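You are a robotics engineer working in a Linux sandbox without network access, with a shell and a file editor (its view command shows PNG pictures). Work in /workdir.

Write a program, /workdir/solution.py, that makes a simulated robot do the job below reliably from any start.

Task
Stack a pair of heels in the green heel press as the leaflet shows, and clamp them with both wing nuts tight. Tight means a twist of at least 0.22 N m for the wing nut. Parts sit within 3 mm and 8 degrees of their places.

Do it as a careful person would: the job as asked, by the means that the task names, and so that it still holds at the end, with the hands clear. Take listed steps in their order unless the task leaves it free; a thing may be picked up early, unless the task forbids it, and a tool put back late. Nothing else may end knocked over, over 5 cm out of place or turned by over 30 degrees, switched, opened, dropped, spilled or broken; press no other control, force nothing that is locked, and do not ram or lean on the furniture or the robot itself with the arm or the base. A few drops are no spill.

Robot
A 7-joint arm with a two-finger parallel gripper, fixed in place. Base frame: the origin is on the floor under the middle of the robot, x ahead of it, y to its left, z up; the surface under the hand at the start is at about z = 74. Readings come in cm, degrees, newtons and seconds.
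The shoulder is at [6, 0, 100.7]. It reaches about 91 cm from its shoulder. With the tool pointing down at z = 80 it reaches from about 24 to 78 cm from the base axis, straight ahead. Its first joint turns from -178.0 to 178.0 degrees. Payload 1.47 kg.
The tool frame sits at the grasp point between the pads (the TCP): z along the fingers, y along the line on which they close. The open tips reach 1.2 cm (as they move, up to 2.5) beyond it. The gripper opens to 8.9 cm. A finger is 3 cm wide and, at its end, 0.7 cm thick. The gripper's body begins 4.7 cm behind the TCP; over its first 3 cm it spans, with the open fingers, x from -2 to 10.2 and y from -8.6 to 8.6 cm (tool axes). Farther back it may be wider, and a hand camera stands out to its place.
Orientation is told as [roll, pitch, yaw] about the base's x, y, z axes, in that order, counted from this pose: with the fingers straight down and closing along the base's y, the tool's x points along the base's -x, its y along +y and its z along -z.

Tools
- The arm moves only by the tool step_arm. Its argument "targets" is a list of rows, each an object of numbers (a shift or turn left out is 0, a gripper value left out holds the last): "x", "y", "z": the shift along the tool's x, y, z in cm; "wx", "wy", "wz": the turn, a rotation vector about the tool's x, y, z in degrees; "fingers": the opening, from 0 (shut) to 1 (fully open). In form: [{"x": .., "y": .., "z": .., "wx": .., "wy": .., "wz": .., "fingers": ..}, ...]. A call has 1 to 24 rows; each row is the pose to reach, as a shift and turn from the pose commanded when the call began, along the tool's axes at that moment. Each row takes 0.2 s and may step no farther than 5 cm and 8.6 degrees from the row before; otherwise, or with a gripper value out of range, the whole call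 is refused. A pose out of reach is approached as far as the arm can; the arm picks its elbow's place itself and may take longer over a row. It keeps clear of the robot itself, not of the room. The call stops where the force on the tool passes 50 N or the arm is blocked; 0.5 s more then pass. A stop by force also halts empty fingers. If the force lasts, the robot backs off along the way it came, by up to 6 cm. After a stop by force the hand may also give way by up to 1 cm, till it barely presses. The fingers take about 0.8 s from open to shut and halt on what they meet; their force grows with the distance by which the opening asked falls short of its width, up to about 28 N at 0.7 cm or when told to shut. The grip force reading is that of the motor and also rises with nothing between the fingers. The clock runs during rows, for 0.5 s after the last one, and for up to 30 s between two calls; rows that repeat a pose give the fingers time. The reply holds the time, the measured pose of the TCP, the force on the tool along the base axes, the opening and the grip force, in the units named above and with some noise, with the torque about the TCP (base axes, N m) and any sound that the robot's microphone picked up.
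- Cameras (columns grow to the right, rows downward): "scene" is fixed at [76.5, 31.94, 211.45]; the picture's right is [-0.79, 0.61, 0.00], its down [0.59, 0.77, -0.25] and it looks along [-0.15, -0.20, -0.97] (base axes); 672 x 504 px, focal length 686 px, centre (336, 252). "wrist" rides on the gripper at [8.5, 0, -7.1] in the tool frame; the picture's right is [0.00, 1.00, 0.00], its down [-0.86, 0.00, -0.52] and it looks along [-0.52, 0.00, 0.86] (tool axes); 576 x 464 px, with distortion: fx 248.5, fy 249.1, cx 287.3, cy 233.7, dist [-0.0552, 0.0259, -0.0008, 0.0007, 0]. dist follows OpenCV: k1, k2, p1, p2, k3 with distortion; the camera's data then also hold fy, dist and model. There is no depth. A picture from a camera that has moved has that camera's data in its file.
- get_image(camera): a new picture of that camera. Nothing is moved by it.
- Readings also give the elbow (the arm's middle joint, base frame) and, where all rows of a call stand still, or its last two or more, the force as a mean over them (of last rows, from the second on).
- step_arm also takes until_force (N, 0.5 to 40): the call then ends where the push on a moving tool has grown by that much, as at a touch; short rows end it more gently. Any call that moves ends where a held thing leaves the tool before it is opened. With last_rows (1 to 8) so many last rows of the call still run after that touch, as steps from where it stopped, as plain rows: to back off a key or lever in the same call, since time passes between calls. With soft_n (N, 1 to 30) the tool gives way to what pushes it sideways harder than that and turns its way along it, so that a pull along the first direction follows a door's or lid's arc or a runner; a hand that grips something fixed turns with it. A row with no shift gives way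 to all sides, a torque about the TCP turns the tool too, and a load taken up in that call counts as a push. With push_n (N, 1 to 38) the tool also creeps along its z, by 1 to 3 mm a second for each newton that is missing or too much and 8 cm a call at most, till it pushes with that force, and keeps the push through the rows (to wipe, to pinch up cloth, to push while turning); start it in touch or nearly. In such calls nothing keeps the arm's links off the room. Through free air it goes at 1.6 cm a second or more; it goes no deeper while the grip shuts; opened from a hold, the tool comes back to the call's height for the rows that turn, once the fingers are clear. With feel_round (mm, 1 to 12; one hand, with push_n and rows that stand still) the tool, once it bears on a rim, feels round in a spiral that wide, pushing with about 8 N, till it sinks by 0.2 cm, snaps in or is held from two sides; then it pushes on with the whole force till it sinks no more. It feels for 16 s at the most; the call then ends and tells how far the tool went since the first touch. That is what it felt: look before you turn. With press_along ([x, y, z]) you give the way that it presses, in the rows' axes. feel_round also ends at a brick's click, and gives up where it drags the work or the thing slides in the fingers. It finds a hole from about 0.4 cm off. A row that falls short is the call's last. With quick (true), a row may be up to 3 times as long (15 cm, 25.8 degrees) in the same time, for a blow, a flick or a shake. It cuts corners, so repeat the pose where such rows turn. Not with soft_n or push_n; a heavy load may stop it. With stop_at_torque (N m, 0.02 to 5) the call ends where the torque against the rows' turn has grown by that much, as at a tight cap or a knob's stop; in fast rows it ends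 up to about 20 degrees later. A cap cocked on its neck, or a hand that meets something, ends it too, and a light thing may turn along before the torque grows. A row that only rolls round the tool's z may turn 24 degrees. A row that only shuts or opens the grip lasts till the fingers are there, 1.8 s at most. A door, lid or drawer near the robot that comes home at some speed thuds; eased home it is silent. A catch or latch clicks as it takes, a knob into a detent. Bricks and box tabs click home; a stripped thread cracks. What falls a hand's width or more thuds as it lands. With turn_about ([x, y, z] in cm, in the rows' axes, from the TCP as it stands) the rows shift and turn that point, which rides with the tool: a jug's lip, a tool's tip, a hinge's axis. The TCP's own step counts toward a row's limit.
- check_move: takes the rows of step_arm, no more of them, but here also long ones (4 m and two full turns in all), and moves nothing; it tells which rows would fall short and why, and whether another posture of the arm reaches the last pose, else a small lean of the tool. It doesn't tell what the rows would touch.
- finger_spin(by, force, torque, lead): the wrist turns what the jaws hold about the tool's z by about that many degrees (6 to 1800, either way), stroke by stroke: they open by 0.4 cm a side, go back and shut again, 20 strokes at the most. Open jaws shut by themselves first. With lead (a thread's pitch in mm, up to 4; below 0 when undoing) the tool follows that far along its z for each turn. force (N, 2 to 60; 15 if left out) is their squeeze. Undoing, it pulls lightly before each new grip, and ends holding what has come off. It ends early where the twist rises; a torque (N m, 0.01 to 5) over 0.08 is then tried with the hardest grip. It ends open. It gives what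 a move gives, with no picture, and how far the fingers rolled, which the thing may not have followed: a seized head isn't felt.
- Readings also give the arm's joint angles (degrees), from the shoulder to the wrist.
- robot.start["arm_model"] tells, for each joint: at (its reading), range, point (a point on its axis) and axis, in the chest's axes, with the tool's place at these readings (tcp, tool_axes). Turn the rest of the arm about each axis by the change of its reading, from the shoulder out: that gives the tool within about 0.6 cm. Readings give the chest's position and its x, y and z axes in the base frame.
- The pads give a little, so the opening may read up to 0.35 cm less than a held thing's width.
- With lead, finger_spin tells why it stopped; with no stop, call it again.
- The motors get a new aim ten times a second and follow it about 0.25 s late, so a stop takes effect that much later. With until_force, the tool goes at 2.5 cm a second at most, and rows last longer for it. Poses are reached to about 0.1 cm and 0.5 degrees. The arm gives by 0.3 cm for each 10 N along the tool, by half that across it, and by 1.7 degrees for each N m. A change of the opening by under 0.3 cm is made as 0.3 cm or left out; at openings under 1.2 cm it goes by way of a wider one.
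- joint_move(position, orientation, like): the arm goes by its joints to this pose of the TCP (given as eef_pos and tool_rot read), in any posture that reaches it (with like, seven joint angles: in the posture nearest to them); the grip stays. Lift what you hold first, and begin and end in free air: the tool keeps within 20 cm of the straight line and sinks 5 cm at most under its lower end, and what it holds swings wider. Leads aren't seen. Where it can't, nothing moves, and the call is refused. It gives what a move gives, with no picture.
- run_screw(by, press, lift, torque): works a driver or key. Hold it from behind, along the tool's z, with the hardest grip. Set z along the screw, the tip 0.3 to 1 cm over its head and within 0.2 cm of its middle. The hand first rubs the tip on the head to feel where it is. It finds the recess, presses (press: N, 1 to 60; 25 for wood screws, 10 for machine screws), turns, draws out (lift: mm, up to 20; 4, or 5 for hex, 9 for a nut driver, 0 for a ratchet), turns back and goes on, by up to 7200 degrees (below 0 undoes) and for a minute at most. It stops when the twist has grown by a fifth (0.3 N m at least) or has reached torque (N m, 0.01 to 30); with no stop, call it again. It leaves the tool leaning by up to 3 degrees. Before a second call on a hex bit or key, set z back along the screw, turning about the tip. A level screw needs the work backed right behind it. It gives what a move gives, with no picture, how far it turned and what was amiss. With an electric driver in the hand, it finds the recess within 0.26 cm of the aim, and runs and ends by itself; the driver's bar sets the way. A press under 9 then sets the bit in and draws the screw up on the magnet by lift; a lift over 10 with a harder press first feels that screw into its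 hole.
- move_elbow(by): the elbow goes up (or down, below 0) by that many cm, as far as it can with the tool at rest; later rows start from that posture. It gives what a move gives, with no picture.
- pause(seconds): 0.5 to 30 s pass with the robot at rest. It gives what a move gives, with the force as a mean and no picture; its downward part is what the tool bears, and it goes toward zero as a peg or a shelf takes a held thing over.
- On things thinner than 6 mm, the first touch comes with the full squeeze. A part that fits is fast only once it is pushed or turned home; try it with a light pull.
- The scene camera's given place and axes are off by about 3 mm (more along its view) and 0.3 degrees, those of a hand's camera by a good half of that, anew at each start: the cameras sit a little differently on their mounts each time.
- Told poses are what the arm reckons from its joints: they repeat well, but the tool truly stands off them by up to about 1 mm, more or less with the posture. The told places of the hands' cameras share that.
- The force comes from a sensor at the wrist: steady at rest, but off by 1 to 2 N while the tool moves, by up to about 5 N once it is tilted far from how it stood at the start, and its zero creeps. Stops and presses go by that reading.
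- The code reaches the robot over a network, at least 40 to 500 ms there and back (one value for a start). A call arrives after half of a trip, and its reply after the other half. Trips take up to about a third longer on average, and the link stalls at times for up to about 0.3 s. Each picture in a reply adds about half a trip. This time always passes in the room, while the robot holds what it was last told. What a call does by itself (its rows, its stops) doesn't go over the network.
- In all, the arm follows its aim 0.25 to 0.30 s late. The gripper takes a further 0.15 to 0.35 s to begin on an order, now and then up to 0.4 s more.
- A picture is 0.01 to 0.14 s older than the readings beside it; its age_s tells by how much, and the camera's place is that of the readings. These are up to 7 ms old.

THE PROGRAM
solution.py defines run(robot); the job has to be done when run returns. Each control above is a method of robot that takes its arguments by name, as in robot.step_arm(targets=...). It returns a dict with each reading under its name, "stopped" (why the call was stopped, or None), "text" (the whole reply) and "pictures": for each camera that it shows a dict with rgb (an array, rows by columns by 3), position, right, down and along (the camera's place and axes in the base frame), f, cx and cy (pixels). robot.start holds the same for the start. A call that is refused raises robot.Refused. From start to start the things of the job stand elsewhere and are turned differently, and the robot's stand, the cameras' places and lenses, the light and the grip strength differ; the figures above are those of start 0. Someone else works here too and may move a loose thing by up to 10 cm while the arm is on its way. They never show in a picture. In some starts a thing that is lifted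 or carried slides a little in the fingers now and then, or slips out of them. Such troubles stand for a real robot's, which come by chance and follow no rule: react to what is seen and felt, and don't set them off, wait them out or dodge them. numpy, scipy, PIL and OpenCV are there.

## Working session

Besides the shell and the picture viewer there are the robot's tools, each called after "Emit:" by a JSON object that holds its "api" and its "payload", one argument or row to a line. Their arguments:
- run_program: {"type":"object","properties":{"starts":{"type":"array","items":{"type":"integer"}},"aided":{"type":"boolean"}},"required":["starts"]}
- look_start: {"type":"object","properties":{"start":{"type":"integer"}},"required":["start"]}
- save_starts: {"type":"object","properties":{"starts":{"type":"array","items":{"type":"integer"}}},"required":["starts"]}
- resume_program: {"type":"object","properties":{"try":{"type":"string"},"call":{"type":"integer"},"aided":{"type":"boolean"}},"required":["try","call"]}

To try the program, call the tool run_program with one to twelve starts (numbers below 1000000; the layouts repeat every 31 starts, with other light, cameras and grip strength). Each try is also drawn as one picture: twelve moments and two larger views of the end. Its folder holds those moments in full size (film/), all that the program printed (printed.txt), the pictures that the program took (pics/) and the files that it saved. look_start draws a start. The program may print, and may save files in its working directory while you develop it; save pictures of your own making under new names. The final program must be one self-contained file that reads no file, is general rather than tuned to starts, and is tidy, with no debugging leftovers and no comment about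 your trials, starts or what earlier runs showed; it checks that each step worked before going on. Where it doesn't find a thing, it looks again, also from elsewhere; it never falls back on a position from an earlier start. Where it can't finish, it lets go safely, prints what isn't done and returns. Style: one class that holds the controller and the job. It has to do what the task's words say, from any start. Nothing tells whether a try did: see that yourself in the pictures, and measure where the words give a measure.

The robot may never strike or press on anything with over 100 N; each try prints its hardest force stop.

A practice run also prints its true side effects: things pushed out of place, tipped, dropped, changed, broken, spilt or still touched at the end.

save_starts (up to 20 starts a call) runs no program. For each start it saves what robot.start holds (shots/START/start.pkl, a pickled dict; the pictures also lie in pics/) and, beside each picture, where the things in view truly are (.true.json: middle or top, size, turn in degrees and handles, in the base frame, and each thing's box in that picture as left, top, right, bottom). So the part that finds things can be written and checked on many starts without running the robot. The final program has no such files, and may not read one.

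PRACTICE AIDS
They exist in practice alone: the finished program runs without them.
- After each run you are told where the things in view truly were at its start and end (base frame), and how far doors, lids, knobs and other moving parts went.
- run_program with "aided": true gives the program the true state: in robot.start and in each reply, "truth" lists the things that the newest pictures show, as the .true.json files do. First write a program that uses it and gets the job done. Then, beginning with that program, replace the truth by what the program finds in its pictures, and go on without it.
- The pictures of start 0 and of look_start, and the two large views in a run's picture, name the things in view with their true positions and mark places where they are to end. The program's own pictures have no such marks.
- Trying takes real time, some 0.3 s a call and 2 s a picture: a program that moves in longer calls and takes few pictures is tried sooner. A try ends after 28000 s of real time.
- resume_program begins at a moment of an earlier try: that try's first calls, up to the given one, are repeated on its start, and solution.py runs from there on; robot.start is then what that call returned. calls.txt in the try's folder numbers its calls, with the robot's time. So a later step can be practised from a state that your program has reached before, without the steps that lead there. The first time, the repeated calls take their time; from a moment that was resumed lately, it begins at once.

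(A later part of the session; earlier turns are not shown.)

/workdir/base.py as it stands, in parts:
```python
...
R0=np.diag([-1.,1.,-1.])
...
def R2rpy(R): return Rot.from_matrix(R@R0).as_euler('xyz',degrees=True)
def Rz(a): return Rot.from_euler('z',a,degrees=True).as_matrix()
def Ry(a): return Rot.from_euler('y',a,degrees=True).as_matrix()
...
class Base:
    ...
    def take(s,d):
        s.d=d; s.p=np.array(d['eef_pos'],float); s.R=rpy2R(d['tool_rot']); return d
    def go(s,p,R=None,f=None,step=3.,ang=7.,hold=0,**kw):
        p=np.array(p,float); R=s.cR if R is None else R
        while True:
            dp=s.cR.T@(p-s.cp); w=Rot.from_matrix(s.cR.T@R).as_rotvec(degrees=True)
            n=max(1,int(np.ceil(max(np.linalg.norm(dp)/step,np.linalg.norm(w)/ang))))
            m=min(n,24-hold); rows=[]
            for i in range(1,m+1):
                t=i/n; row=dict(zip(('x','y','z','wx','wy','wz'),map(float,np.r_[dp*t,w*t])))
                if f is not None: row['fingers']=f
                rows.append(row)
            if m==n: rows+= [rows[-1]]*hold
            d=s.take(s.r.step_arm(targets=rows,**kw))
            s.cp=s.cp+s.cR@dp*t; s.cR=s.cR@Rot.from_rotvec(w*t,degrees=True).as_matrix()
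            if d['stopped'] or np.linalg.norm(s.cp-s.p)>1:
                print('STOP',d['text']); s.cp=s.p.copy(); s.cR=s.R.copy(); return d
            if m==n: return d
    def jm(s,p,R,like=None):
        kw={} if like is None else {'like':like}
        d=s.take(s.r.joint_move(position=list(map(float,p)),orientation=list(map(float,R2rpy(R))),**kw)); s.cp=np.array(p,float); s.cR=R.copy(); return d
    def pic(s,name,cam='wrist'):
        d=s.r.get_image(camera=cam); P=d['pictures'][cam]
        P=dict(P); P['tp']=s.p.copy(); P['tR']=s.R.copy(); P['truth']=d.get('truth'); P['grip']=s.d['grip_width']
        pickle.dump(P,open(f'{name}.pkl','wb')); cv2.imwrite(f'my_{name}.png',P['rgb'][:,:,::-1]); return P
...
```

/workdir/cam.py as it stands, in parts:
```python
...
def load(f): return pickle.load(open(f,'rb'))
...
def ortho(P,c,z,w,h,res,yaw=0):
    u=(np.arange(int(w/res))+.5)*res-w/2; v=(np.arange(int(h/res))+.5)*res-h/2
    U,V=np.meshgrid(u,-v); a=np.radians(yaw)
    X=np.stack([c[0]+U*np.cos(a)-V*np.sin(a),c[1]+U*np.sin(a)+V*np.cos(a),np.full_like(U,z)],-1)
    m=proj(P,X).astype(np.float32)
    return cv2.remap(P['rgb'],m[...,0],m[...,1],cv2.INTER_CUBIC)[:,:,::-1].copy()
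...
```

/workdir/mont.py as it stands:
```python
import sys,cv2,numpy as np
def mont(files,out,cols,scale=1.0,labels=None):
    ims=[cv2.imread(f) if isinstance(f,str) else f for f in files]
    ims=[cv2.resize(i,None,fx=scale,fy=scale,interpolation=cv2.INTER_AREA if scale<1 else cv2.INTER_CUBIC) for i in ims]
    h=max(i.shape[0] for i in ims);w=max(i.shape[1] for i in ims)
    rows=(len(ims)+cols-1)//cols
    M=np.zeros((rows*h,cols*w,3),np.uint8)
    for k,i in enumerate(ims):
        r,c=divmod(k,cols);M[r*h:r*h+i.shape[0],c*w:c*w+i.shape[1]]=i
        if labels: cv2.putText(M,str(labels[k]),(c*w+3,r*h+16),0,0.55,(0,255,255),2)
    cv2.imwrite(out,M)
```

View /workdir/v/a.png

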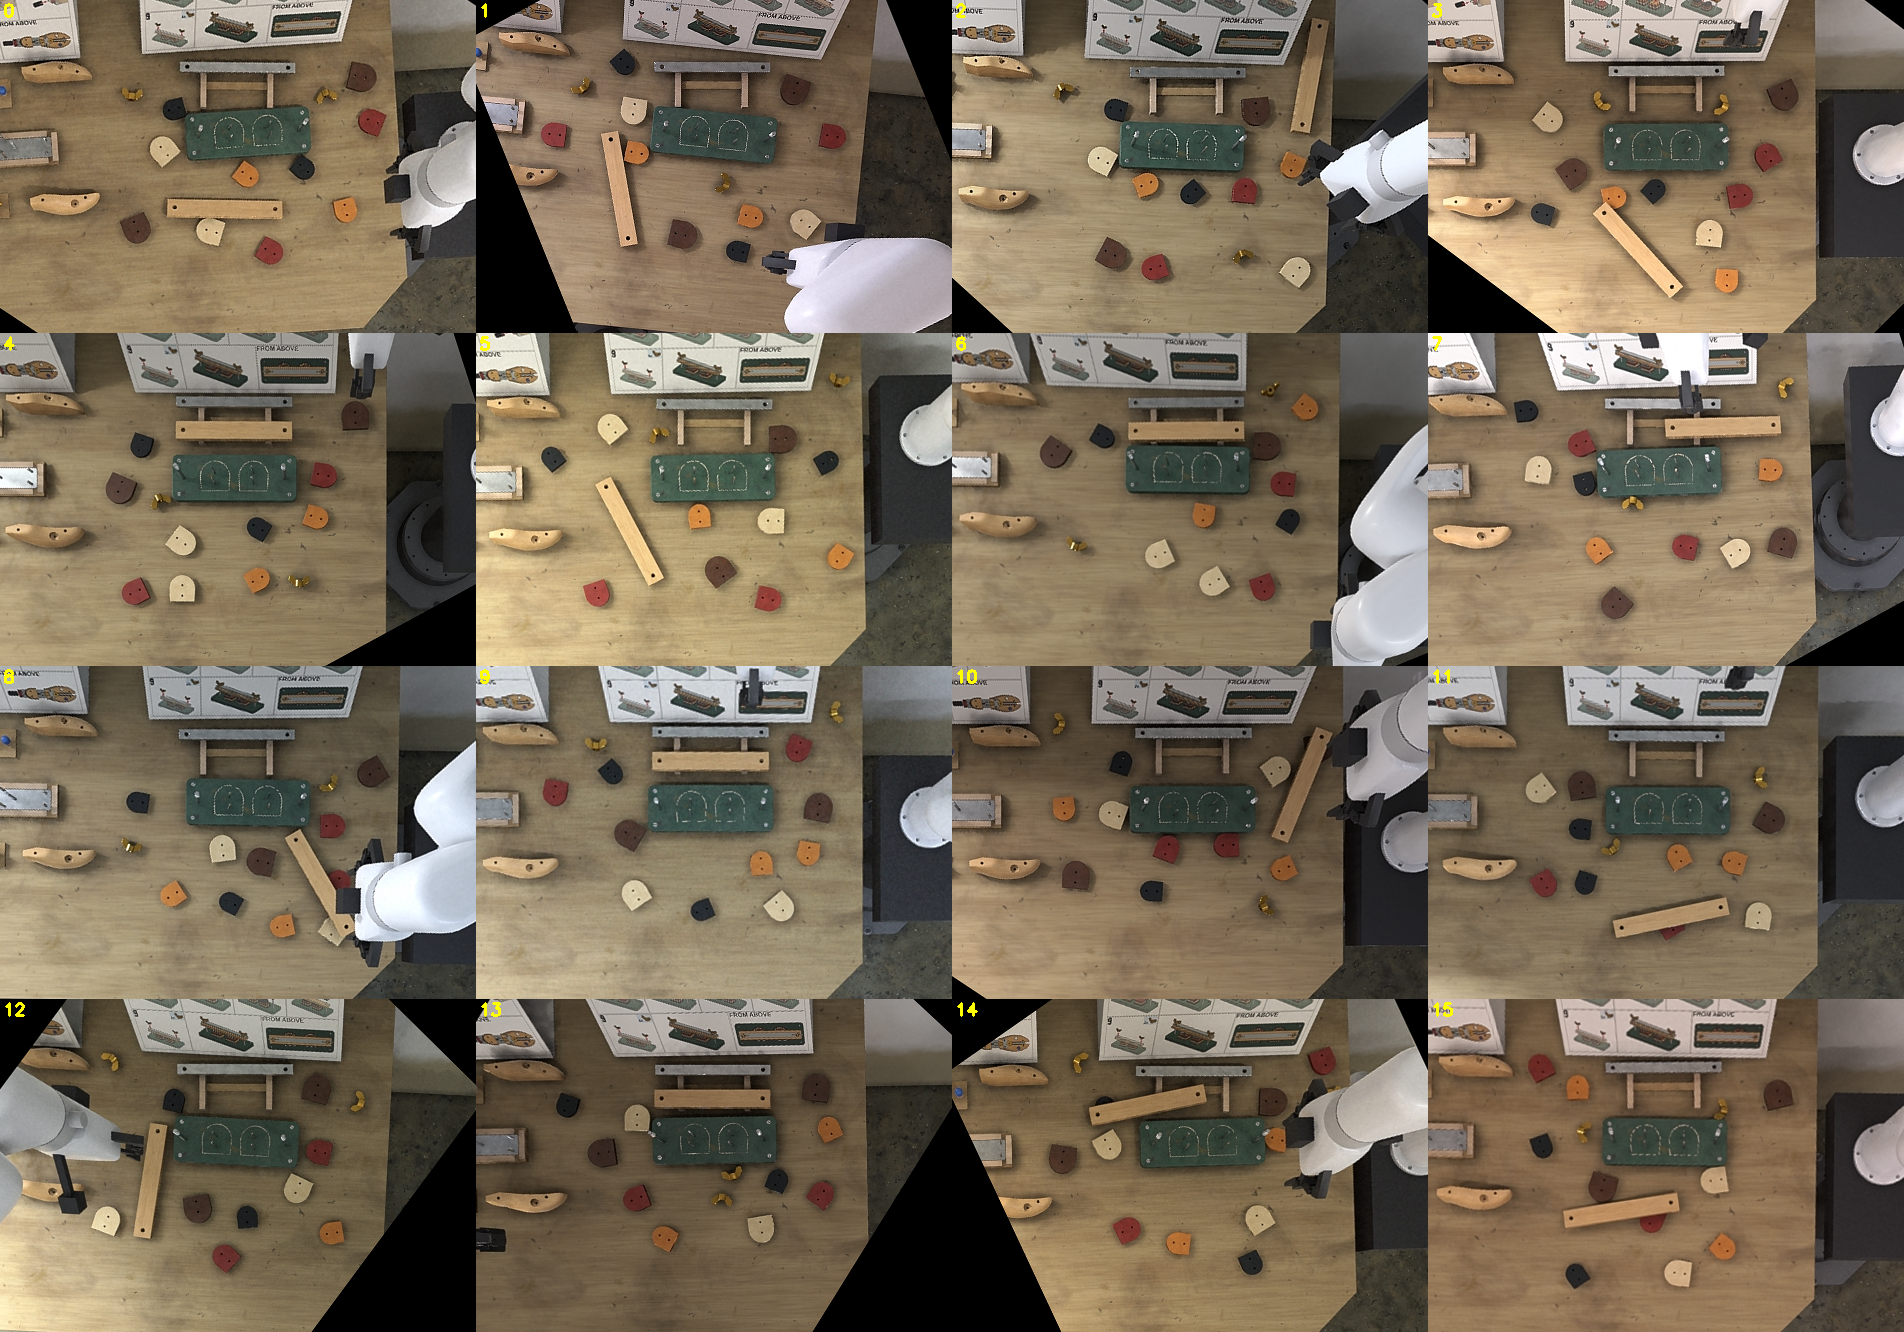

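View /workdir/v/b.png

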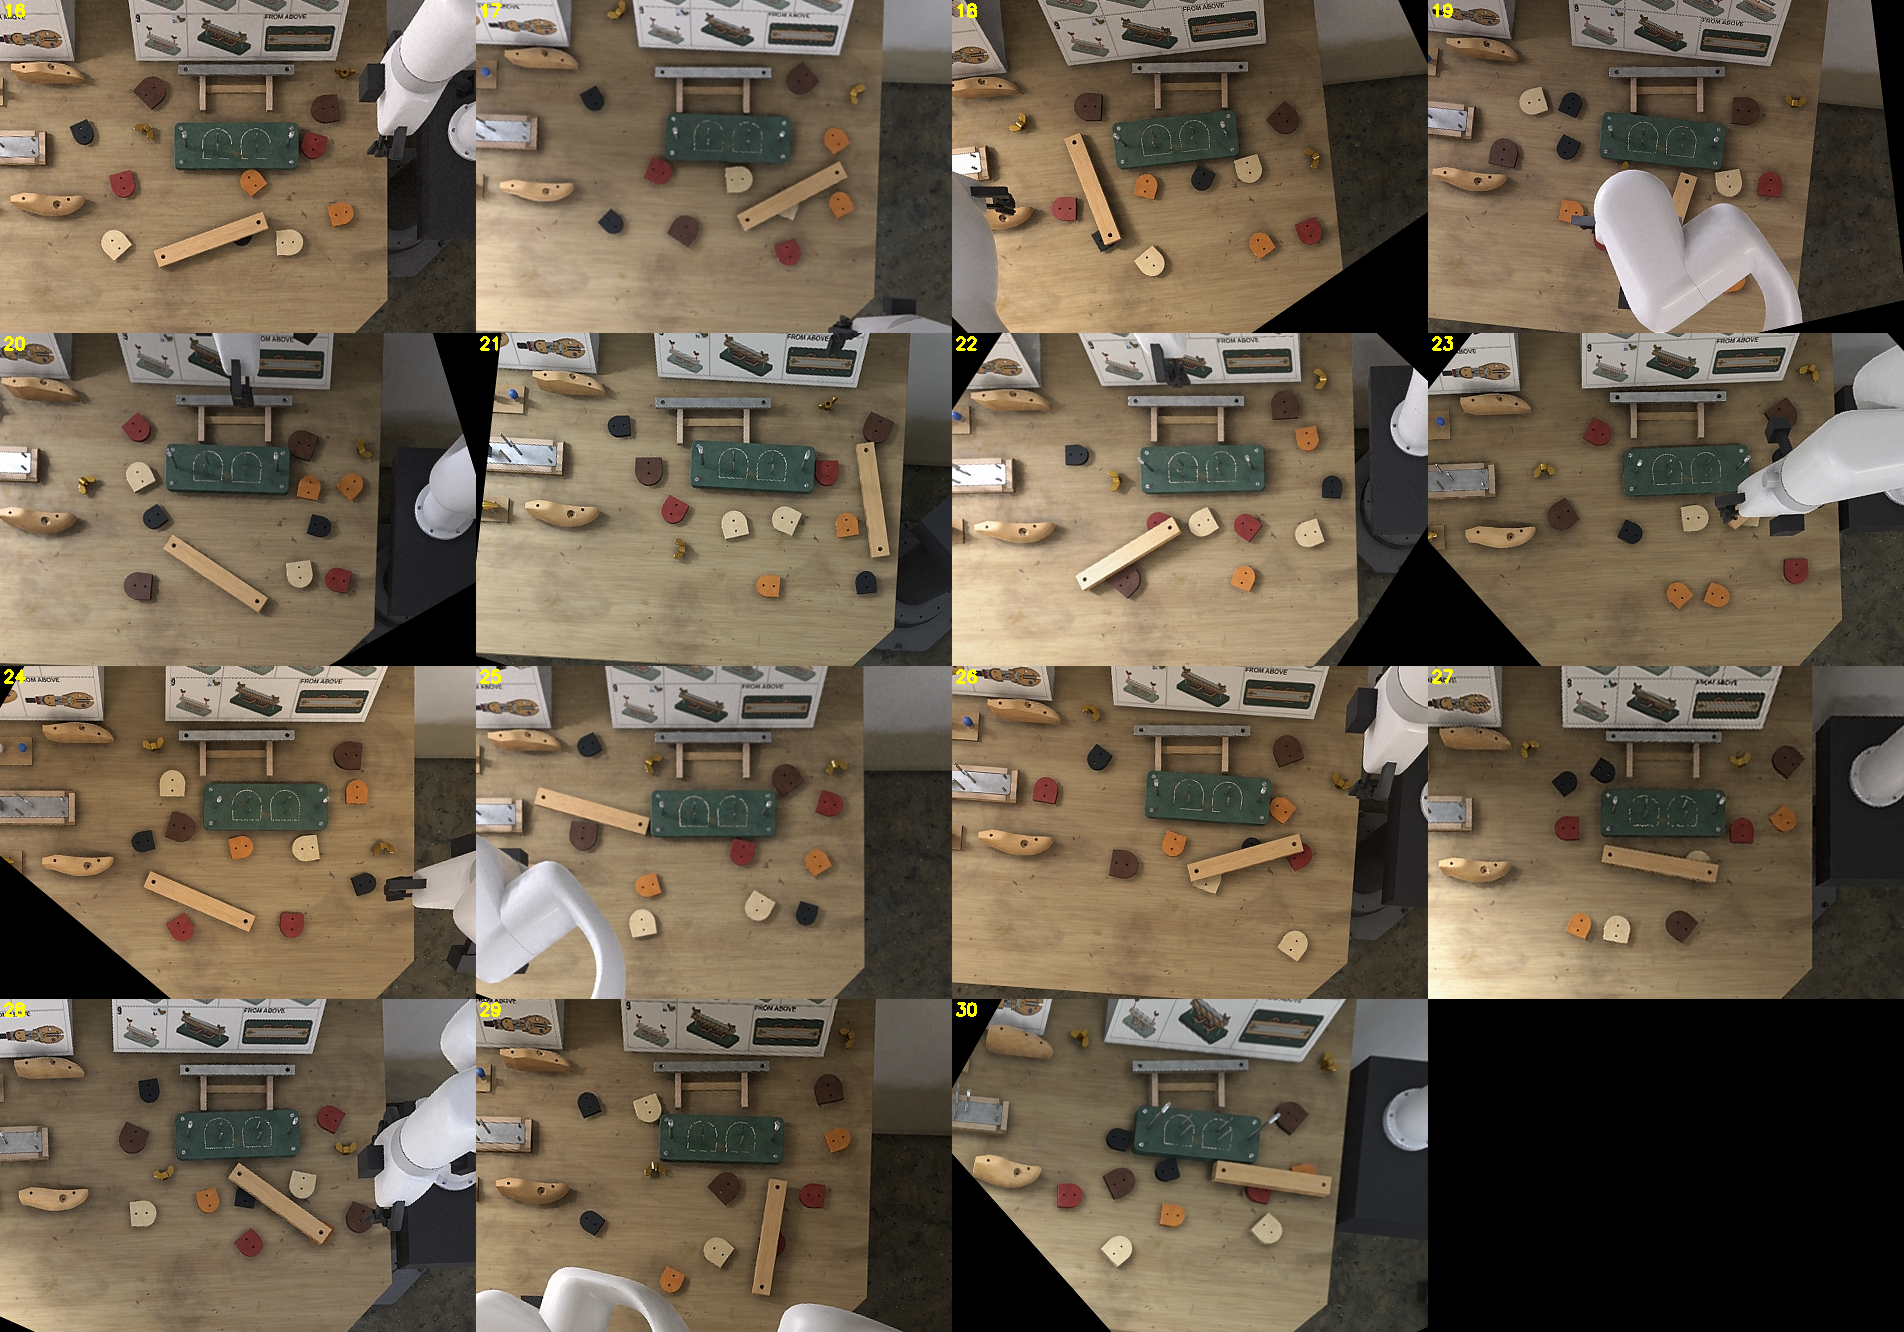

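```bash
cd /workdir; python3 - <<'E'
from cam import *
from scipy.spatial.transform import Rotation as Rot
np.set_printoptions(suppress=True,precision=3)
for i in (0,1,2,23):
    s=load(f'shots/{i}/start.pkl'); m=s['arm_model']
    P=np.array(m['point']);A=np.array(m['axis']);A/=np.linalg.norm(A,axis=1)[:,None];t=np.array(m['tcp']);R=np.array(m['tool_axes']).T
    for j in range(7):
        Q=Rot.from_rotvec(-A[j]*m['at'][j],degrees=True).as_matrix()
        P[j+1:]=(P[j+1:]-P[j])@Q.T+P[j];A[j+1:]=A[j+1:]@Q.T;t=Q@(t-P[j])+P[j];R=Q@R
    print(np.c_[P,A],t,R,m['range'],s['joint angles'])
E
```

```text
[[ 6.     0.     0.     0.     0.     1.   ]
 [ 6.     0.     0.    -0.     1.     0.   ]
 [ 5.999  0.001 29.302 -0.    -0.     1.   ]
 [11.247  0.    29.303 -0.     1.     0.   ]
 [ 3.494 -0.    63.558 -0.    -0.     1.   ]
 [ 3.494 -0.    63.558 -0.     1.     0.   ]
 [-4.105 -0.008 73.258 -0.    -0.     1.   ]] [-4.112 -0.014 88.238] [[-1.  0. -0.]
 [-0. -1. -0.]
 [-0. -0.  1.]] [[-175.0, 175.0], [-116.0, 118.0], [-175.0, 175.0], [-3.0, 181.0], [-175.0, 175.0], [-95.0, 178.0], [-175.0, 175.0]] [65.6, -30.7, -26.8, 116.7, -13.4, 91.2, -138.2]
[[ 6.     0.     0.     0.     0.     1.   ]
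 [ 6.     0.     0.     0.     1.     0.   ]
 [ 5.995  0.002 29.299 -0.     0.     1.   ]
 [11.245  0.001 29.305  0.     1.    -0.   ]
 [ 3.496  0.003 63.558 -0.     0.     1.   ]
 [ 3.496  0.003 63.558  0.     1.    -0.   ]
 [-4.109  0.001 73.259 -0.     0.     1.   ]] [-4.112 -0.002 88.239] [[-1. -0. -0.]
 [ 0. -1.  0.]
 [-0.  0.  1.]] [[-175.0, 175.0], [-116.0, 118.0], [-175.0, 175.0], [-3.0, 181.0], [-175.0, 175.0], [-95.0, 178.0], [-175.0, 175.0]] [-34.7, -11.9, -6.4, 108.2, -1.3, 83.6, 139.1]
[[ 6.     0.     0.     0.     0.     1.   ]
 [ 6.     0.     0.    -0.     1.     0.   ]
 [ 5.999  0.    29.299  0.    -0.     1.   ]
 [11.253  0.003 29.299  0.     1.     0.   ]
 [ 3.506  0.001 63.547  0.    -0.     1.   ]
 [ 3.506  0.001 63.547 -0.     1.     0.   ]
 [-4.093 -0.002 73.244  0.     0.     1.   ]] [-4.089 -0.001 88.224] [[-1.  0.  0.]
 [-0. -1.  0.]
 [ 0.  0.  1.]] [[-175.0, 175.0], [-116.0, 118.0], [-175.0, 175.0], [-3.0, 181.0], [-175.0, 175.0], [-95.0, 178.0], [-175.0, 175.0]] [-45.4, -15.4, 21.8, 118.2, 5.9, 76.3, 154.2]
[[ 6.     0.     0.     0.     0.     1.   ]
 [ 6.     0.     0.     0.     1.     0.   ]
 [ 5.995 -0.003 29.305  0.     0.     1.   ]
 [11.252  0.001 29.302  0.     1.     0.   ]
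 [ 3.507 -0.001 63.556  0.     0.     1.   ]
 [ 3.507 -0.001 63.556  0.     1.     0.   ]
 [-4.087 -0.004 73.257  0.    -0.     1.   ]] [-4.08  -0.007 88.237] [[-1. -0.  0.]
 [ 0. -1. -0.]
 [ 0. -0.  1.]] [[-175.0, 175.0], [-116.0, 118.0], [-175.0, 175.0], [-3.0, 181.0], [-175.0, 175.0], [-95.0, 178.0], [-175.0, 175.0]] [-72.4, -6.3, -0.7, 112.9, -0.1, 73.4, 106.8]
```

```bash
cd /workdir; cat >> base.py <<'E'
SH=np.array([6,0,100.7])
def rot_axis(ax,a):
    c,s=np.cos(a),np.sin(a); M=np.zeros(np.shape(a)+(3,3)); i,j={1:(2,0),2:(0,1),0:(1,2)}[ax]
    M[...,ax,ax]=1;M[...,i,i]=c;M[...,j,j]=c;M[...,j,i]=s;M[...,i,j]=-s; return M
UP=np.array([5.25,0,29.3]);FORE=np.array([-7.75,0,34.25]);HAND=np.array([-7.6,0,24.68]);FLIP=np.diag([-1.,-1,1])
def fk(q):
    q=np.radians(q); A=rot_axis(2,q[...,0])@rot_axis(1,q[...,1])@rot_axis(2,q[...,2]); e=SH+A@UP
    B=A@rot_axis(1,q[...,3]); w=e+B@FORE; C=B@rot_axis(2,q[...,4])@rot_axis(1,q[...,5])
    return w+C@HAND, C@rot_axis(2,q[...,6])@FLIP, e, w
LIM=np.array([[-175.0, 175.0], [-116.0, 118.0], [-175.0, 175.0], [-3.0, 181.0], [-175.0, 175.0], [-95.0, 178.0], [-175.0, 175.0]])
def ik_all(p,R,q7=np.arange(-170,171,2.5)):
    C=R@FLIP@rot_axis(2,-np.radians(q7)); w=p-C@HAND-SH; d=np.linalg.norm(w,axis=-1)
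    a,b=np.linalg.norm(UP),np.linalg.norm(FORE); c=(d*d-a*a-b*b)/(2*a*b); ok=c<1
    q4=np.arccos(np.clip(c,-1,1))+np.arctan2(UP[0],UP[2])-np.arctan2(FORE[0],FORE[2])
    v=FORE+np.einsum('nji,j->ni',rot_axis(1,q4),UP); u=np.einsum('nji,nj->ni',C,w); out=[]
    for sg in(1,-1):
        s5=-u[:,1]/v[:,0]; k=ok&(abs(s5)<1); q5=np.arcsin(np.clip(s5,-1,1)); q5=q5 if sg>0 else np.pi-q5
        q6=np.arctan2(v[:,0]*np.cos(q5),v[:,2])-np.arctan2(u[:,0],u[:,2])
        A=C@rot_axis(1,-q6)@rot_axis(2,-q5)@rot_axis(1,-q4)
        for s2 in(1,-1):
            q2=s2*np.arccos(np.clip(A[:,2,2],-1,1)); q1=np.arctan2(s2*A[:,1,2],s2*A[:,0,2]); q3=np.arctan2(s2*A[:,2,1],-s2*A[:,2,0])
            q=np.degrees(np.stack([q1,q2,q3,q4,q5,q6,np.radians(q7)],1)); q=(q+180)%360-180
            out.append(q[k&np.all((q>LIM[:,0]+4)&(q<LIM[:,1]-4),1)])
    return np.concatenate(out)
def ik(p,R):
    q=ik_all(np.array(p,float),R)
    if not len(q): return None
    c=abs(q[:,2])+.5*abs(q[:,4])+3*np.maximum(0,abs(q[:,6])-155)
    return q[c.argmin()]
def jm2(b,p,R):
    q=ik(p,R); d=b.jm(p,R,[float(x) for x in q]); print('jm',np.round(q),d['joint angles'],d['time'],(b.p-p).round(2),d['tool_rot']); return d
def touch(b,dirn,dist,F=4,step=.4):
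    d=b.go(b.cp+np.array(dirn,float)*dist,step=step,until_force=F); b.cp=b.p.copy(); return d
E
python3 - <<'E'
from base import *
from cam import *
from mont import mont
np.set_printoptions(suppress=True,precision=2)
q=np.array([65.63, -30.68, -26.84, 116.68, -13.35, 91.18, -138.18]); p,R,e,w=fk(q); print(p,R2rpy(R),e)
Q=ik_all(p,R); print(len(Q),abs(fk(Q)[0]-p).max(),abs(fk(Q)[1]-R).max(),ik(p,R))
A=[load(f'runs/004_start4/a{i}.pkl') for i in range(13)]
ims=[ortho(A[k],(48.5,24.7),75.0,6,6,.01,-4) for k in (10,11,12)]
for im in ims:
    for g in range(0,600,50): cv2.line(im,(g,0),(g,600),(255,255,0),1); cv2.line(im,(0,g),(600,g),(255,255,0),1)
mont(ims,'v/a.png',3)
E
cat base.py > solution.py; cat >> solution.py <<'E'
def run(robot):
    b=Base(robot)
    X=np.array([62,24.,0])+[4,-6,0]
    R=Rz(180)@R0
    jm2(b,X+[0,0,82],R)
    print(b.d.keys(), b.d['pictures'].keys())
    for f in (1,.65,.3,0):
        b.go(X+[0,0,77.2],R,f=f,hold=6); d=touch(b,[0,0,-1],2.5); print(f,d['grip_width'],d['eef_pos'],d['wrist_force']); d=b.take(robot.pause(seconds=.5)); print(d['eef_pos'],d['wrist_force'])
        b.go(X+[0,0,78]); b.pic(f'g{f}')
    b.go(X+[0,0,80],Rz(180)@Ry(45)@R0,f=.6,hold=4); print(b.d['text'])
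    b.go(X+[0,0,77.5]); d=touch(b,[0,0,-1],2.5); print(d['grip_width'],d['eef_pos'],d['wrist_force']); b.pic('lean','scene')
    b.go(X+[0,0,90],R,f=0)
    R=Rz(180)@R0
    b.go([62,3.5,90],R); b.go([62,3.5,90],Rz(90)@R0); b.go([62,3.5,80])
    d=touch(b,[0,0,-1],2.5); print('plate',d['eef_pos'],d['wrist_force'])
    b.go([62,3.5,90]); b.go([51.4,3.6,90]); b.go([51.4,3.6,86.5]);d=touch(b,[0,0,-1],2.5); print('stud',d['eef_pos'],d['wrist_force'])
    b.go([51.4,3.6,90]); b.go([58,4.75,90]); b.go([58,4.75,83.5]);d=touch(b,[0,0,-1],2.5); print('pin',d['eef_pos'],d['wrist_force'])
    b.go([58,4.75,90]); b.go([63,12,90],R); 
    for tz in (75.6,75.0,74.2):
        b.go([63,10.5,tz+2.4]); d=touch(b,[0,-1,0],3,step=.3); print('side',tz,d['eef_pos'],d['wrist_force']); b.go([63,10.5,tz+2.4])
    b.go([63,11,95]); b.pic('s','scene')
E
```

```text
[ 35.91  15.54 111.86] [-0.02 -0.02  0.01] [  3.65 -10.93 128.29]
149 4.440892098500626e-14 1.4424767803833394e-15 [  27.59  -26.26   -0.09  117.12   -0.07   89.13 -152.5 ]
```

Emit:
{"api": "run_program", "payload": {
  "starts": [4],
  "aided": true
}}

```text
start 4: the program ran to its end; ended at 91 s after 51 calls; force stops 0; side effects: none; picture: runs/005_start4/film.png
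truly, at the start (base frame, cm): dark lift middle [86.3, 5.6, 74.4], turned -23.0 degrees; dark lift middle [36.8, -10.3, 74.4], turned -177.0 degrees; pale lift middle [73.0, 26.3, 74.4], turned 180.0 degrees; pale lift middle [72.9, 16.7, 74.4], turned 53.0 degrees; oxblood lift middle [43.2, 2.5, 74.4], turned 78.0 degrees; oxblood lift middle [83.2, 27.3, 74.4], turned -64.0 degrees; tan lift middle [44.8, 11.4, 74.4], turned 72.0 degrees; tan lift middle [57.1, 24.3, 74.4], turned 118.0 degrees; rubber top piece middle [81.8, -3.6, 74.4], turned -18.0 degrees; rubber top piece middle [57.2, 13.5, 74.4], turned -121.0 degrees; wooden caul middle [62.0, -6.2, 75.8], turned 180.0 degrees; pressure bar middle [62.0, -12.3, 75.6], turned 180.0 degrees; wing nut middle [77.7, 8.0, 74.8], turned -154.0 degrees; wing nut middle [48.5, 24.7, 74.8], turned -4.0 degrees; leaflet middle [62.0, -24.6, 87.3], turned 180.0 degrees; bar rest middle [62.0, -9.0, 74.6], turned 180.0 degrees
truly, at the end (base frame, cm): dark lift middle [86.3, 5.6, 74.4], turned -23.0 degrees; dark lift middle [36.8, -10.3, 74.4], turned -177.0 degrees; pale lift middle [73.0, 26.3, 74.4], turned 180.0 degrees; pale lift middle [72.9, 16.7, 74.4], turned 53.0 degrees; oxblood lift middle [43.2, 2.5, 74.4], turned 78.0 degrees; oxblood lift middle [83.2, 27.3, 74.4], turned -64.0 degrees; tan lift middle [44.8, 11.4, 74.4], turned 72.0 degrees; tan lift middle [57.1, 24.3, 74.4], turned 118.0 degrees; rubber top piece middle [81.8, -3.6, 74.4], turned -18.0 degrees; rubber top piece middle [57.2, 13.5, 74.4], turned -121.0 degrees; wooden caul middle [62.0, -6.2, 75.8], turned 180.0 degrees; pressure bar middle [62.0, -12.3, 75.6], turned 180.0 degrees; wing nut middle [77.7, 8.0, 74.8], turned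 -154.0 degrees; wing nut middle [48.5, 24.7, 74.8], turned -4.0 degrees; bar rest middle [62.0, -9.0, 74.6], turned 180.0 degrees; leaflet middle [62.0, -24.6, 87.3], turned 180.0 degrees
e tool got
stud [51.41, 3.65, 85.16] [-0.4, 0.2, 1.0]
STOP time: 67.2
eef_pos: [58.03, 4.74, 82.04]
tool_rot: [-0.1, 0.0, 90.0]
wrist_force: [0.0, 0.0, 0.7]
wrist_torque: [0.0, -0.01, 0.0]
grip_width: 0.0
finger_force: 22.4
joint angles: [16.6, 21.4, -12.0, 115.4, 6.2, 43.7, 90.8]
elbow: [21.2, 3.41, 126.11]
joints allow a turn about the tool's z of: [120.0, -310.0]
chest position: [0.01, -0.0, 100.71]
chest axes: [[1.0, 0.0, 0.0], [0.0, 1.0, 0.0], [0.0, 0.0, 1.0]]
stopped in row 7: the force on the tool changed by as much as was asked; the commanded pose now lies on the row's line, as far along as the tool got
pin [58.03, 4.74, 82.04] [0.0, 0.0, 0.7]
STOP time: 76.9
eef_pos: [62.98, 8.53, 78.09]
tool_rot: [0.2, 0.0, 179.9]
wrist_force: [-0.3, 0.3, 0.6]
wrist_torque: [-0.01, -0.02, 0.0]
grip_width: 0.0
finger_force: 22.5
joint angles: [8.1, 33.9, 0.6, 102.3, -0.8, 43.8, 9.2]
elbow: [26.51, 3.01, 122.08]
joints allow a turn about the tool's z of: [200.0, -220.0]
chest position: [0.01, -0.0, 100.71]
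chest axes: [[1.0, 0.0, 0.0], [0.0, 1.0, 0.0], [0.0, 0.0, 1.0]]
stopped in row 9: the force on the tool changed by as much as was asked; the commanded pose now lies on the row's line, as far along as the tool got
side 75.6 [62.98, 8.53, 78.09] [-0.3, 0.3, 0.6]
STOP time: 82.0
eef_pos: [63.04, 8.77, 77.37]
tool_rot: [0.2, 0.1, 179.9]
wrist_force: [-0.4, 1.2, 1.8]
wrist_torque: [-0.01, -0.02, 0.0]
grip_width: 0.0
finger_force: 22.9
joint angles: [8.2, 34.8, 0.7, 102.2, -0.8, 42.9, 9.4]
elbow: [26.8, 3.11, 121.79]
joints allow a turn about the tool's z of: [200.0, -220.0]
chest position: [0.01, -0.0, 100.71]
chest axes: [[1.0, 0.0, 0.0], [0.0, 1.0, 0.0], [0.0, 0.0, 1.0]]
stopped in row 9: the force on the tool changed by as much as was asked; the commanded pose now lies on the row's line, as far along as the tool got
side 75.0 [63.04, 8.77, 77.37] [-0.4, 1.2, 1.8]
STOP time: 86.8
eef_pos: [62.98, 9.39, 76.53]
tool_rot: [0.1, 0.1, -179.9]
wrist_force: [-0.1, 0.8, 0.2]
wrist_torque: [0.0, -0.03, 0.0]
grip_width: 0.0
finger_force: 22.9
joint angles: [8.7, 35.8, 0.8, 102.1, -0.9, 42.0, 9.8]
elbow: [27.11, 3.31, 121.41]
joints allow a turn about the tool's z of: [200.0, -220.0]
chest position: [0.01, -0.0, 100.71]
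chest axes: [[1.0, 0.0, 0.0], [0.0, 1.0, 0.0], [0.0, 0.0, 1.0]]
stopped in row 7: the force on the tool changed by as much as was asked; the commanded pose now lies on the row's line, as far along as the tool got
side 74.2 [62.98, 9.39, 76.53] [-0.1, 0.8, 0.2]
```

View /workdir/v/a.png

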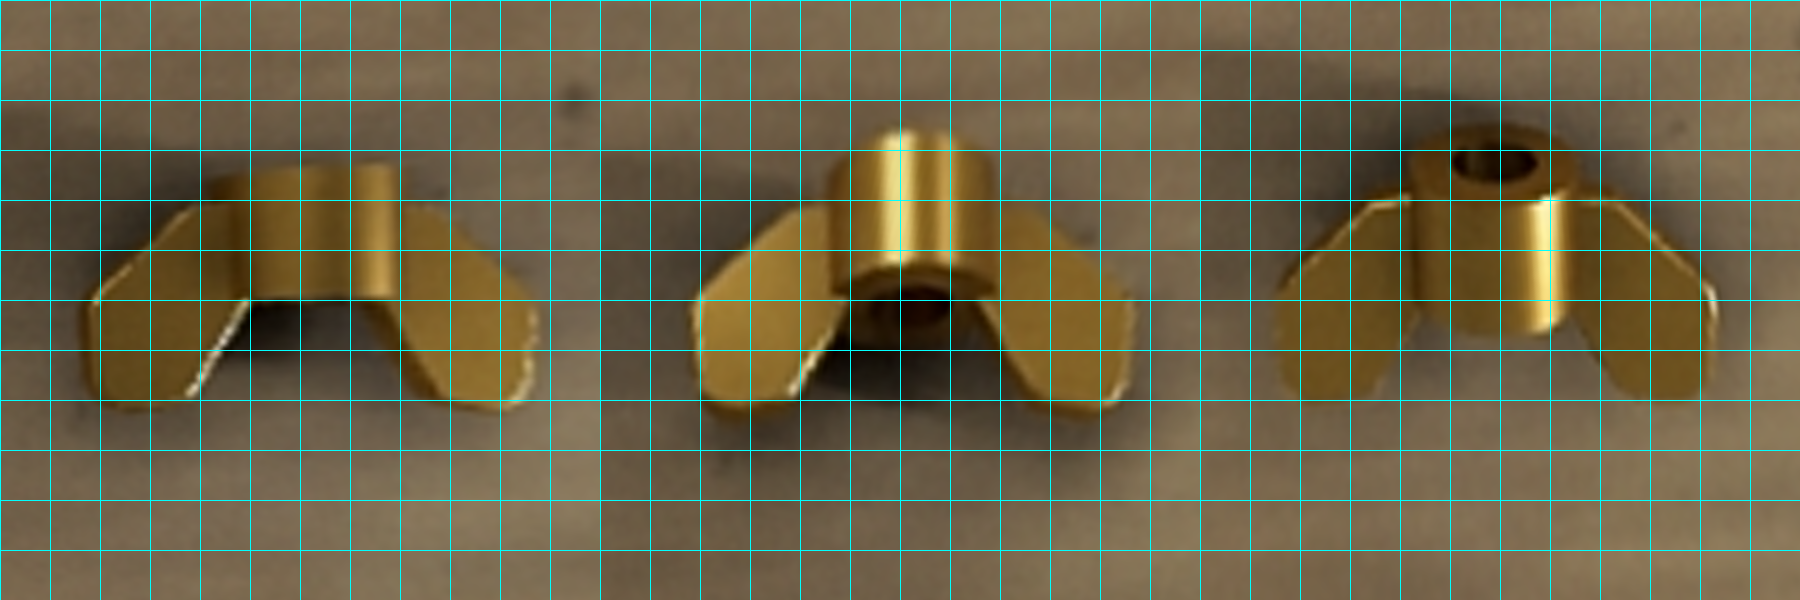

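```bash
cd /workdir; grep -vE '^(eef_pos|tool_rot|wrist_|grip_w|finger_f|joint|elbow|chest|stopped|STOP)' runs/005_start4/printed.txt; cat runs/005_start4/calls.txt | head -14; python3 -c "
from mont import *
d='runs/005_start4/'
mont([d+'my_g0.65.png',d+'my_g0.3.png',d+'my_g0.png',d+'my_lean.png',d+'my_s.png'],'v/a.png',3)"
```

```text
jm [15. 39.  2. 86. -1. 55. 18.] [15.7, 39.2, 1.4, 86.0, -1.1, 54.7, 17.6] 4.2 [ 0.01  0.04 -0.02] [0.1, 0.1, 179.8]
dict_keys(['stopped', 'text', 'time', 'eef_pos', 'tool_rot', 'wrist_force', 'wrist_torque', 'grip_width', 'finger_force', 'joint angles', 'elbow', 'chest position', 'chest axes', 'truth', 'pictures']) dict_keys([])
1 8.88 [66.01, 18.01, 75.29] [-0.4, -0.1, 0.8]
[66.0, 18.03, 75.29] [-0.2, 0.1, 0.6]
0.65 5.81 [65.97, 18.01, 76.23] [0.3, 0.2, 0.8]
[65.96, 18.02, 76.23] [0.0, 0.2, 0.4]
0.3 2.67 [66.02, 17.95, 76.58] [-0.3, 0.1, 0.8]
[66.03, 17.95, 76.58] [-0.3, 0.0, 0.4]
0 0.0 [66.02, 18.09, 76.49] [-0.8, -0.1, 1.0]
[65.96, 18.07, 76.49] [-0.4, 0.1, 0.1]
time: 37.7
mean force: [-0.63, -0.3, 0.37]
5.37 [66.03, 17.93, 76.71] [-0.8, -0.1, 0.5]
plate [61.91, 3.53, 78.09] [-0.6, 0.0, 1.2]
stud [51.41, 3.65, 85.16] [-0.4, 0.2, 1.0]
pin [58.03, 4.74, 82.04] [0.0, 0.0, 0.7]
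side 75.6 [62.98, 8.53, 78.09] [-0.3, 0.3, 0.6]
side 75.0 [63.04, 8.77, 77.37] [-0.4, 1.2, 1.8]
side 74.2 [62.98, 9.39, 76.53] [-0.1, 0.8, 0.2]
1 4.2 s joint_move
2 6.8 s step_arm
3 9.2 s step_arm
4 10.6 s pause
5 11.9 s step_arm
6 12.4 s get_image
7 14.9 s step_arm
8 16.8 s step_arm
9 18.1 s pause
10 19.4 s step_arm
11 19.8 s get_image
12 22.4 s step_arm
13 24.1 s step_arm
14 25.5 s pause
```

View /workdir/v/a.png

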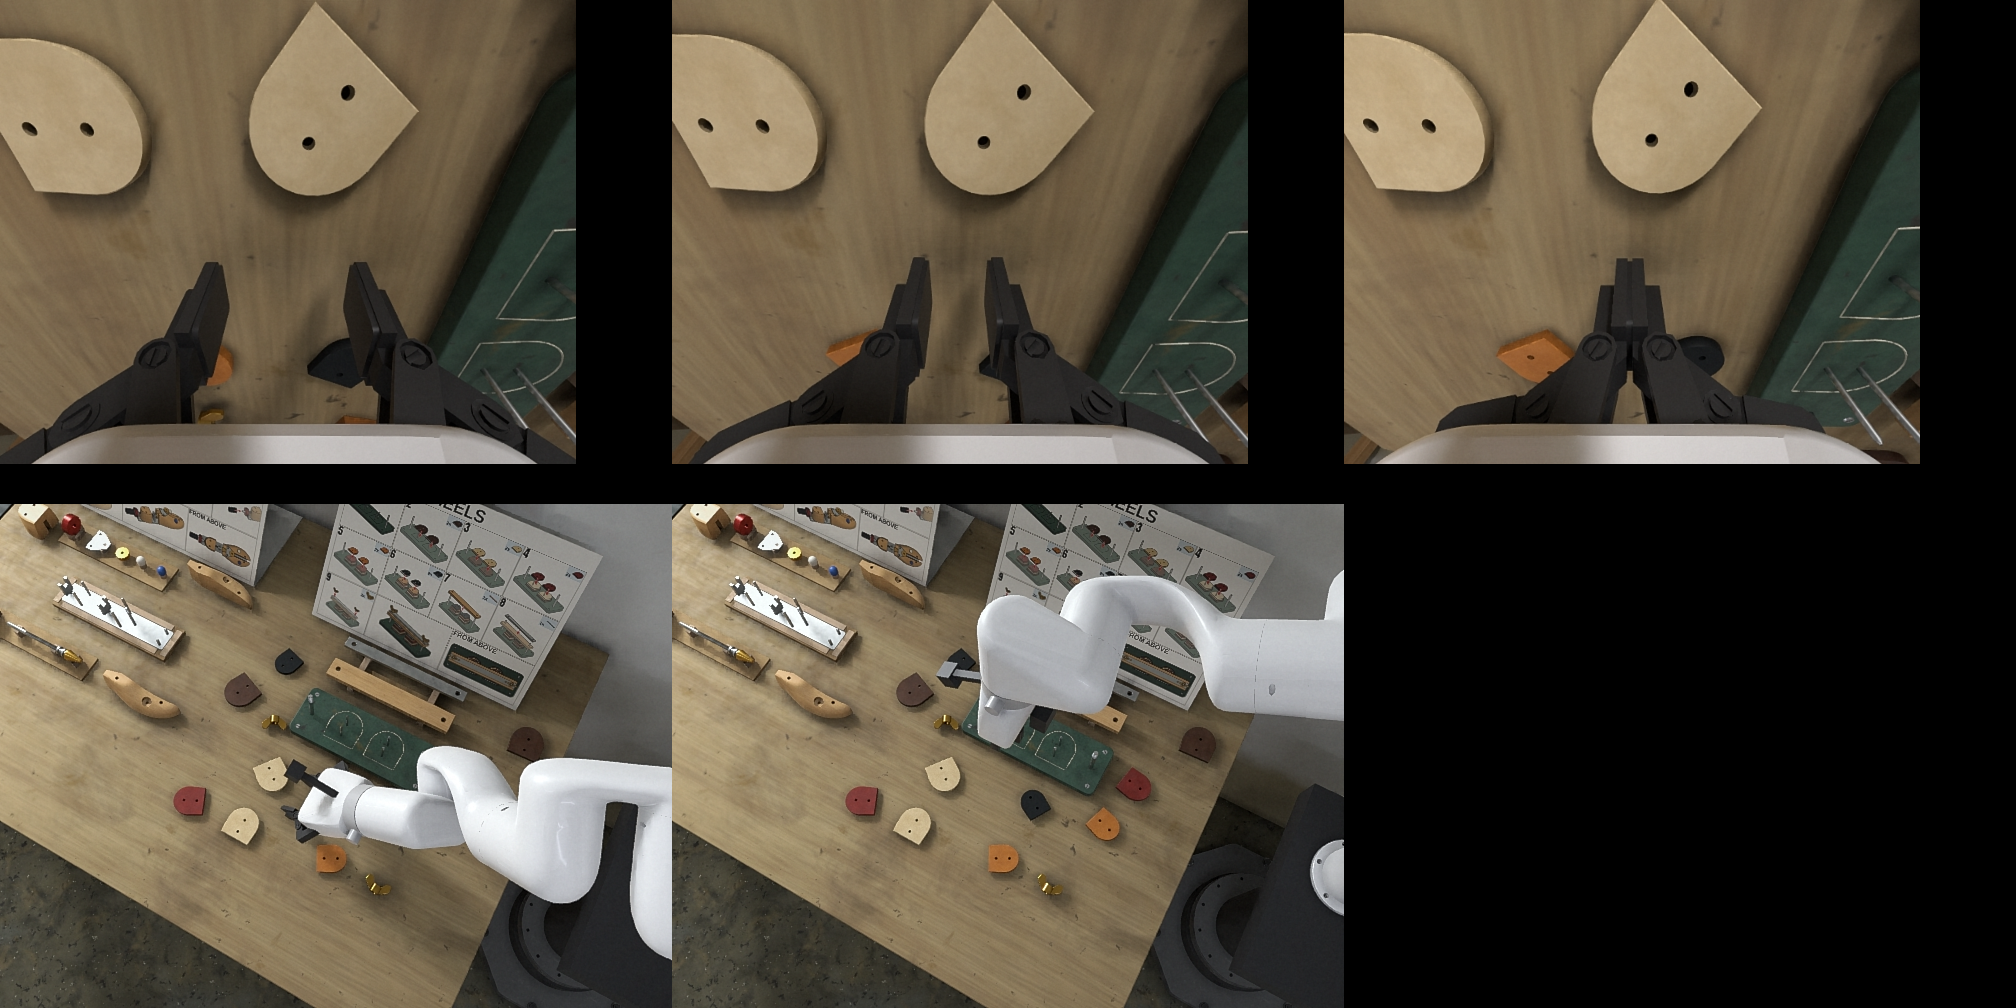

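```bash
cd /workdir; python3 - <<'E'
s=open('base.py').read()
s=s.replace("print('STOP',d['text']);","")
s=s.replace("print('jm',np.round(q),d['joint angles'],d['time'],(b.p-p).round(2),d['tool_rot']);","")
s+='''
def tip(w): return 1.27+np.sqrt(5.5**2-(w/2-.9)**2)-4.204
LOG=open('log.txt','w')
def L(*a): print(*a,file=LOG,flush=True)
def S(b,tag=''):
    d=b.d; L(tag,d['time'],d['eef_pos'],d['tool_rot'],'F',d['wrist_force'],'T',d['wrist_torque'],'w',d['grip_width'],d['finger_force'],d['stopped'])
def grip(b,f): return b.take(b.r.step_arm(targets=[{'fingers':f}]))
def nuts(P): return [(t['centre'],t['yaw'],t['tilt']) for t in P['truth'] if t['name']=='wing nut']
'''
open('base.py','w').write(s)
E
cat base.py > solution.py; cat >> solution.py <<'E'
def run(robot):
    b=Base(robot)
    c=np.array([48.5,24.7,74.85]); a=Rz(-4)@[0,-1,0]; up=np.array([0,0,1.]); al=np.radians(60)
    z=-a*np.sin(al)-up*np.cos(al); x=up*np.sin(al)-a*np.cos(al); R=np.c_[x,np.cross(z,x),z]
    base=c-1.15*a
    # bring it to a better heading first: plain grip at the wing tips
    Rv=np.c_[-a,np.cross(-up,-a),-up]; g=base+1.5*a; g[2]=74.15+tip(4.4)
    jm2(b,g+[0,0,5],Rv); b.go(g,f=5.6/8.89); grip(b,0); S(b,'grip'); b.go(g+[0,0,4]); b.pic('n0')
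    T=Rz(-86); jm2(b,g+[0,0,5],T@Rv); b.go(g+[0,0,.05]); grip(b,5.6/8.89); b.go(g+[0,0,5]); L(nuts(b.pic('n1')))
    a=T@a; R=T@R; base=g-1.5*a; base[2]=74.85
    corner=base+1.65*a; corner[2]=74.12; p=corner-R@[-1.55,0,tip(4.4)]
    L('ik',ik(p,R))
    jm2(b,p+[0,0,6],R); S(b); b.pic('n2'); b.go(p+[0,0,1]); touch(b,[0,0,-1],1); b.cp=p; S(b); grip(b,0); S(b,'grip'); b.pic('n3'); b.pic('n3s','scene'); b.go(p+[0,0,6]); b.pic('n4')
    w=np.cross(a,up); Q=Rot.from_rotvec(w*np.pi/2).as_matrix(); R2=Q@R; off=Q@(p-base)
    dest=np.array([48.5,24.7,74.0]); L('ik',ik(dest+off,R2),off,Q@a)
    b.go(dest+off+[0,0,6],R2); S(b); b.pic('n5'); b.go(dest+off+[0,0,.8]); touch(b,[0,0,-1],1.2,F=2); S(b,'down'); L(dest+off); grip(b,5.6/8.89); b.go(b.cp+[0,0,6]); L(nuts(b.pic('n6')))
    R3=np.c_[np.cross(R2[:,1],-up),R2[:,1],-up]; g=dest+[0,0,.4+tip(4.4)]
    b.go(g+[0,0,5],R3); b.pic('n7'); b.go(g); grip(b,0); S(b,'grip'); b.go(g+[0,0,12]); b.pic('n8')
    st=np.array([51.41,3.62,82.7]); jm2(b,st+[0,0,.4+tip(4.4)+4],R3); b.go(st+[0,0,.4+tip(4.4)+.5]); S(b); b.pic('n9')
    touch(b,[0,0,-1],1.5,F=5,step=.2); S(b,'on stud'); b.pic('n10')
E
```

```text
(no output)
```

Emit:
{"api": "run_program", "payload": {
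  "starts": [4],
  "aided": true
}}

```text
start 4: the program ran to its end; ended at 59 s after 37 calls; force stops 0; side effects: hp nut1 is still touched; picture: runs/006_start4/film.png
truly, at the start (base frame, cm): dark lift middle [86.3, 5.6, 74.4], turned -23.0 degrees; dark lift middle [36.8, -10.3, 74.4], turned -177.0 degrees; pale lift middle [73.0, 26.3, 74.4], turned 180.0 degrees; pale lift middle [72.9, 16.7, 74.4], turned 53.0 degrees; oxblood lift middle [43.2, 2.5, 74.4], turned 78.0 degrees; oxblood lift middle [83.2, 27.3, 74.4], turned -64.0 degrees; tan lift middle [44.8, 11.4, 74.4], turned 72.0 degrees; tan lift middle [57.1, 24.3, 74.4], turned 118.0 degrees; rubber top piece middle [81.8, -3.6, 74.4], turned -18.0 degrees; rubber top piece middle [57.2, 13.5, 74.4], turned -121.0 degrees; wooden caul middle [62.0, -6.2, 75.8], turned 180.0 degrees; pressure bar middle [62.0, -12.3, 75.6], turned 180.0 degrees; wing nut middle [77.7, 8.0, 74.8], turned -154.0 degrees; wing nut middle [48.5, 24.7, 74.8], turned -4.0 degrees; leaflet middle [62.0, -24.6, 87.3], turned 180.0 degrees; bar rest middle [62.0, -9.0, 74.6], turned 180.0 degrees
truly, at the end (base frame, cm): dark lift middle [86.3, 5.6, 74.4], turned -23.0 degrees; dark lift middle [36.8, -10.3, 74.4], turned -177.0 degrees; pale lift middle [73.0, 26.3, 74.4], turned 180.0 degrees; pale lift middle [72.9, 16.7, 74.4], turned 53.0 degrees; oxblood lift middle [43.2, 2.5, 74.4], turned 78.0 degrees; oxblood lift middle [83.2, 27.3, 74.4], turned -64.0 degrees; tan lift middle [44.8, 11.4, 74.4], turned 72.0 degrees; tan lift middle [57.1, 24.3, 74.4], turned 118.0 degrees; rubber top piece middle [81.8, -3.6, 74.4], turned -18.0 degrees; rubber top piece middle [57.2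, 13.5, 74.4], turned -121.0 degrees; wooden caul middle [62.0, -6.2, 75.8], turned 180.0 degrees; pressure bar middle [62.0, -12.3, 75.6], turned 180.0 degrees; wing nut middle [77.7, 8.0, 74.8], turned -154.0 degrees; wing nut middle [51.3, 3.6, 83.8], turned -72.0 degrees; bar rest middle [62.0, -9.0, 74.6], turned 180.0 degrees; leaflet middle [62.0, -24.6, 87.3], turned 180.0 degrees
```

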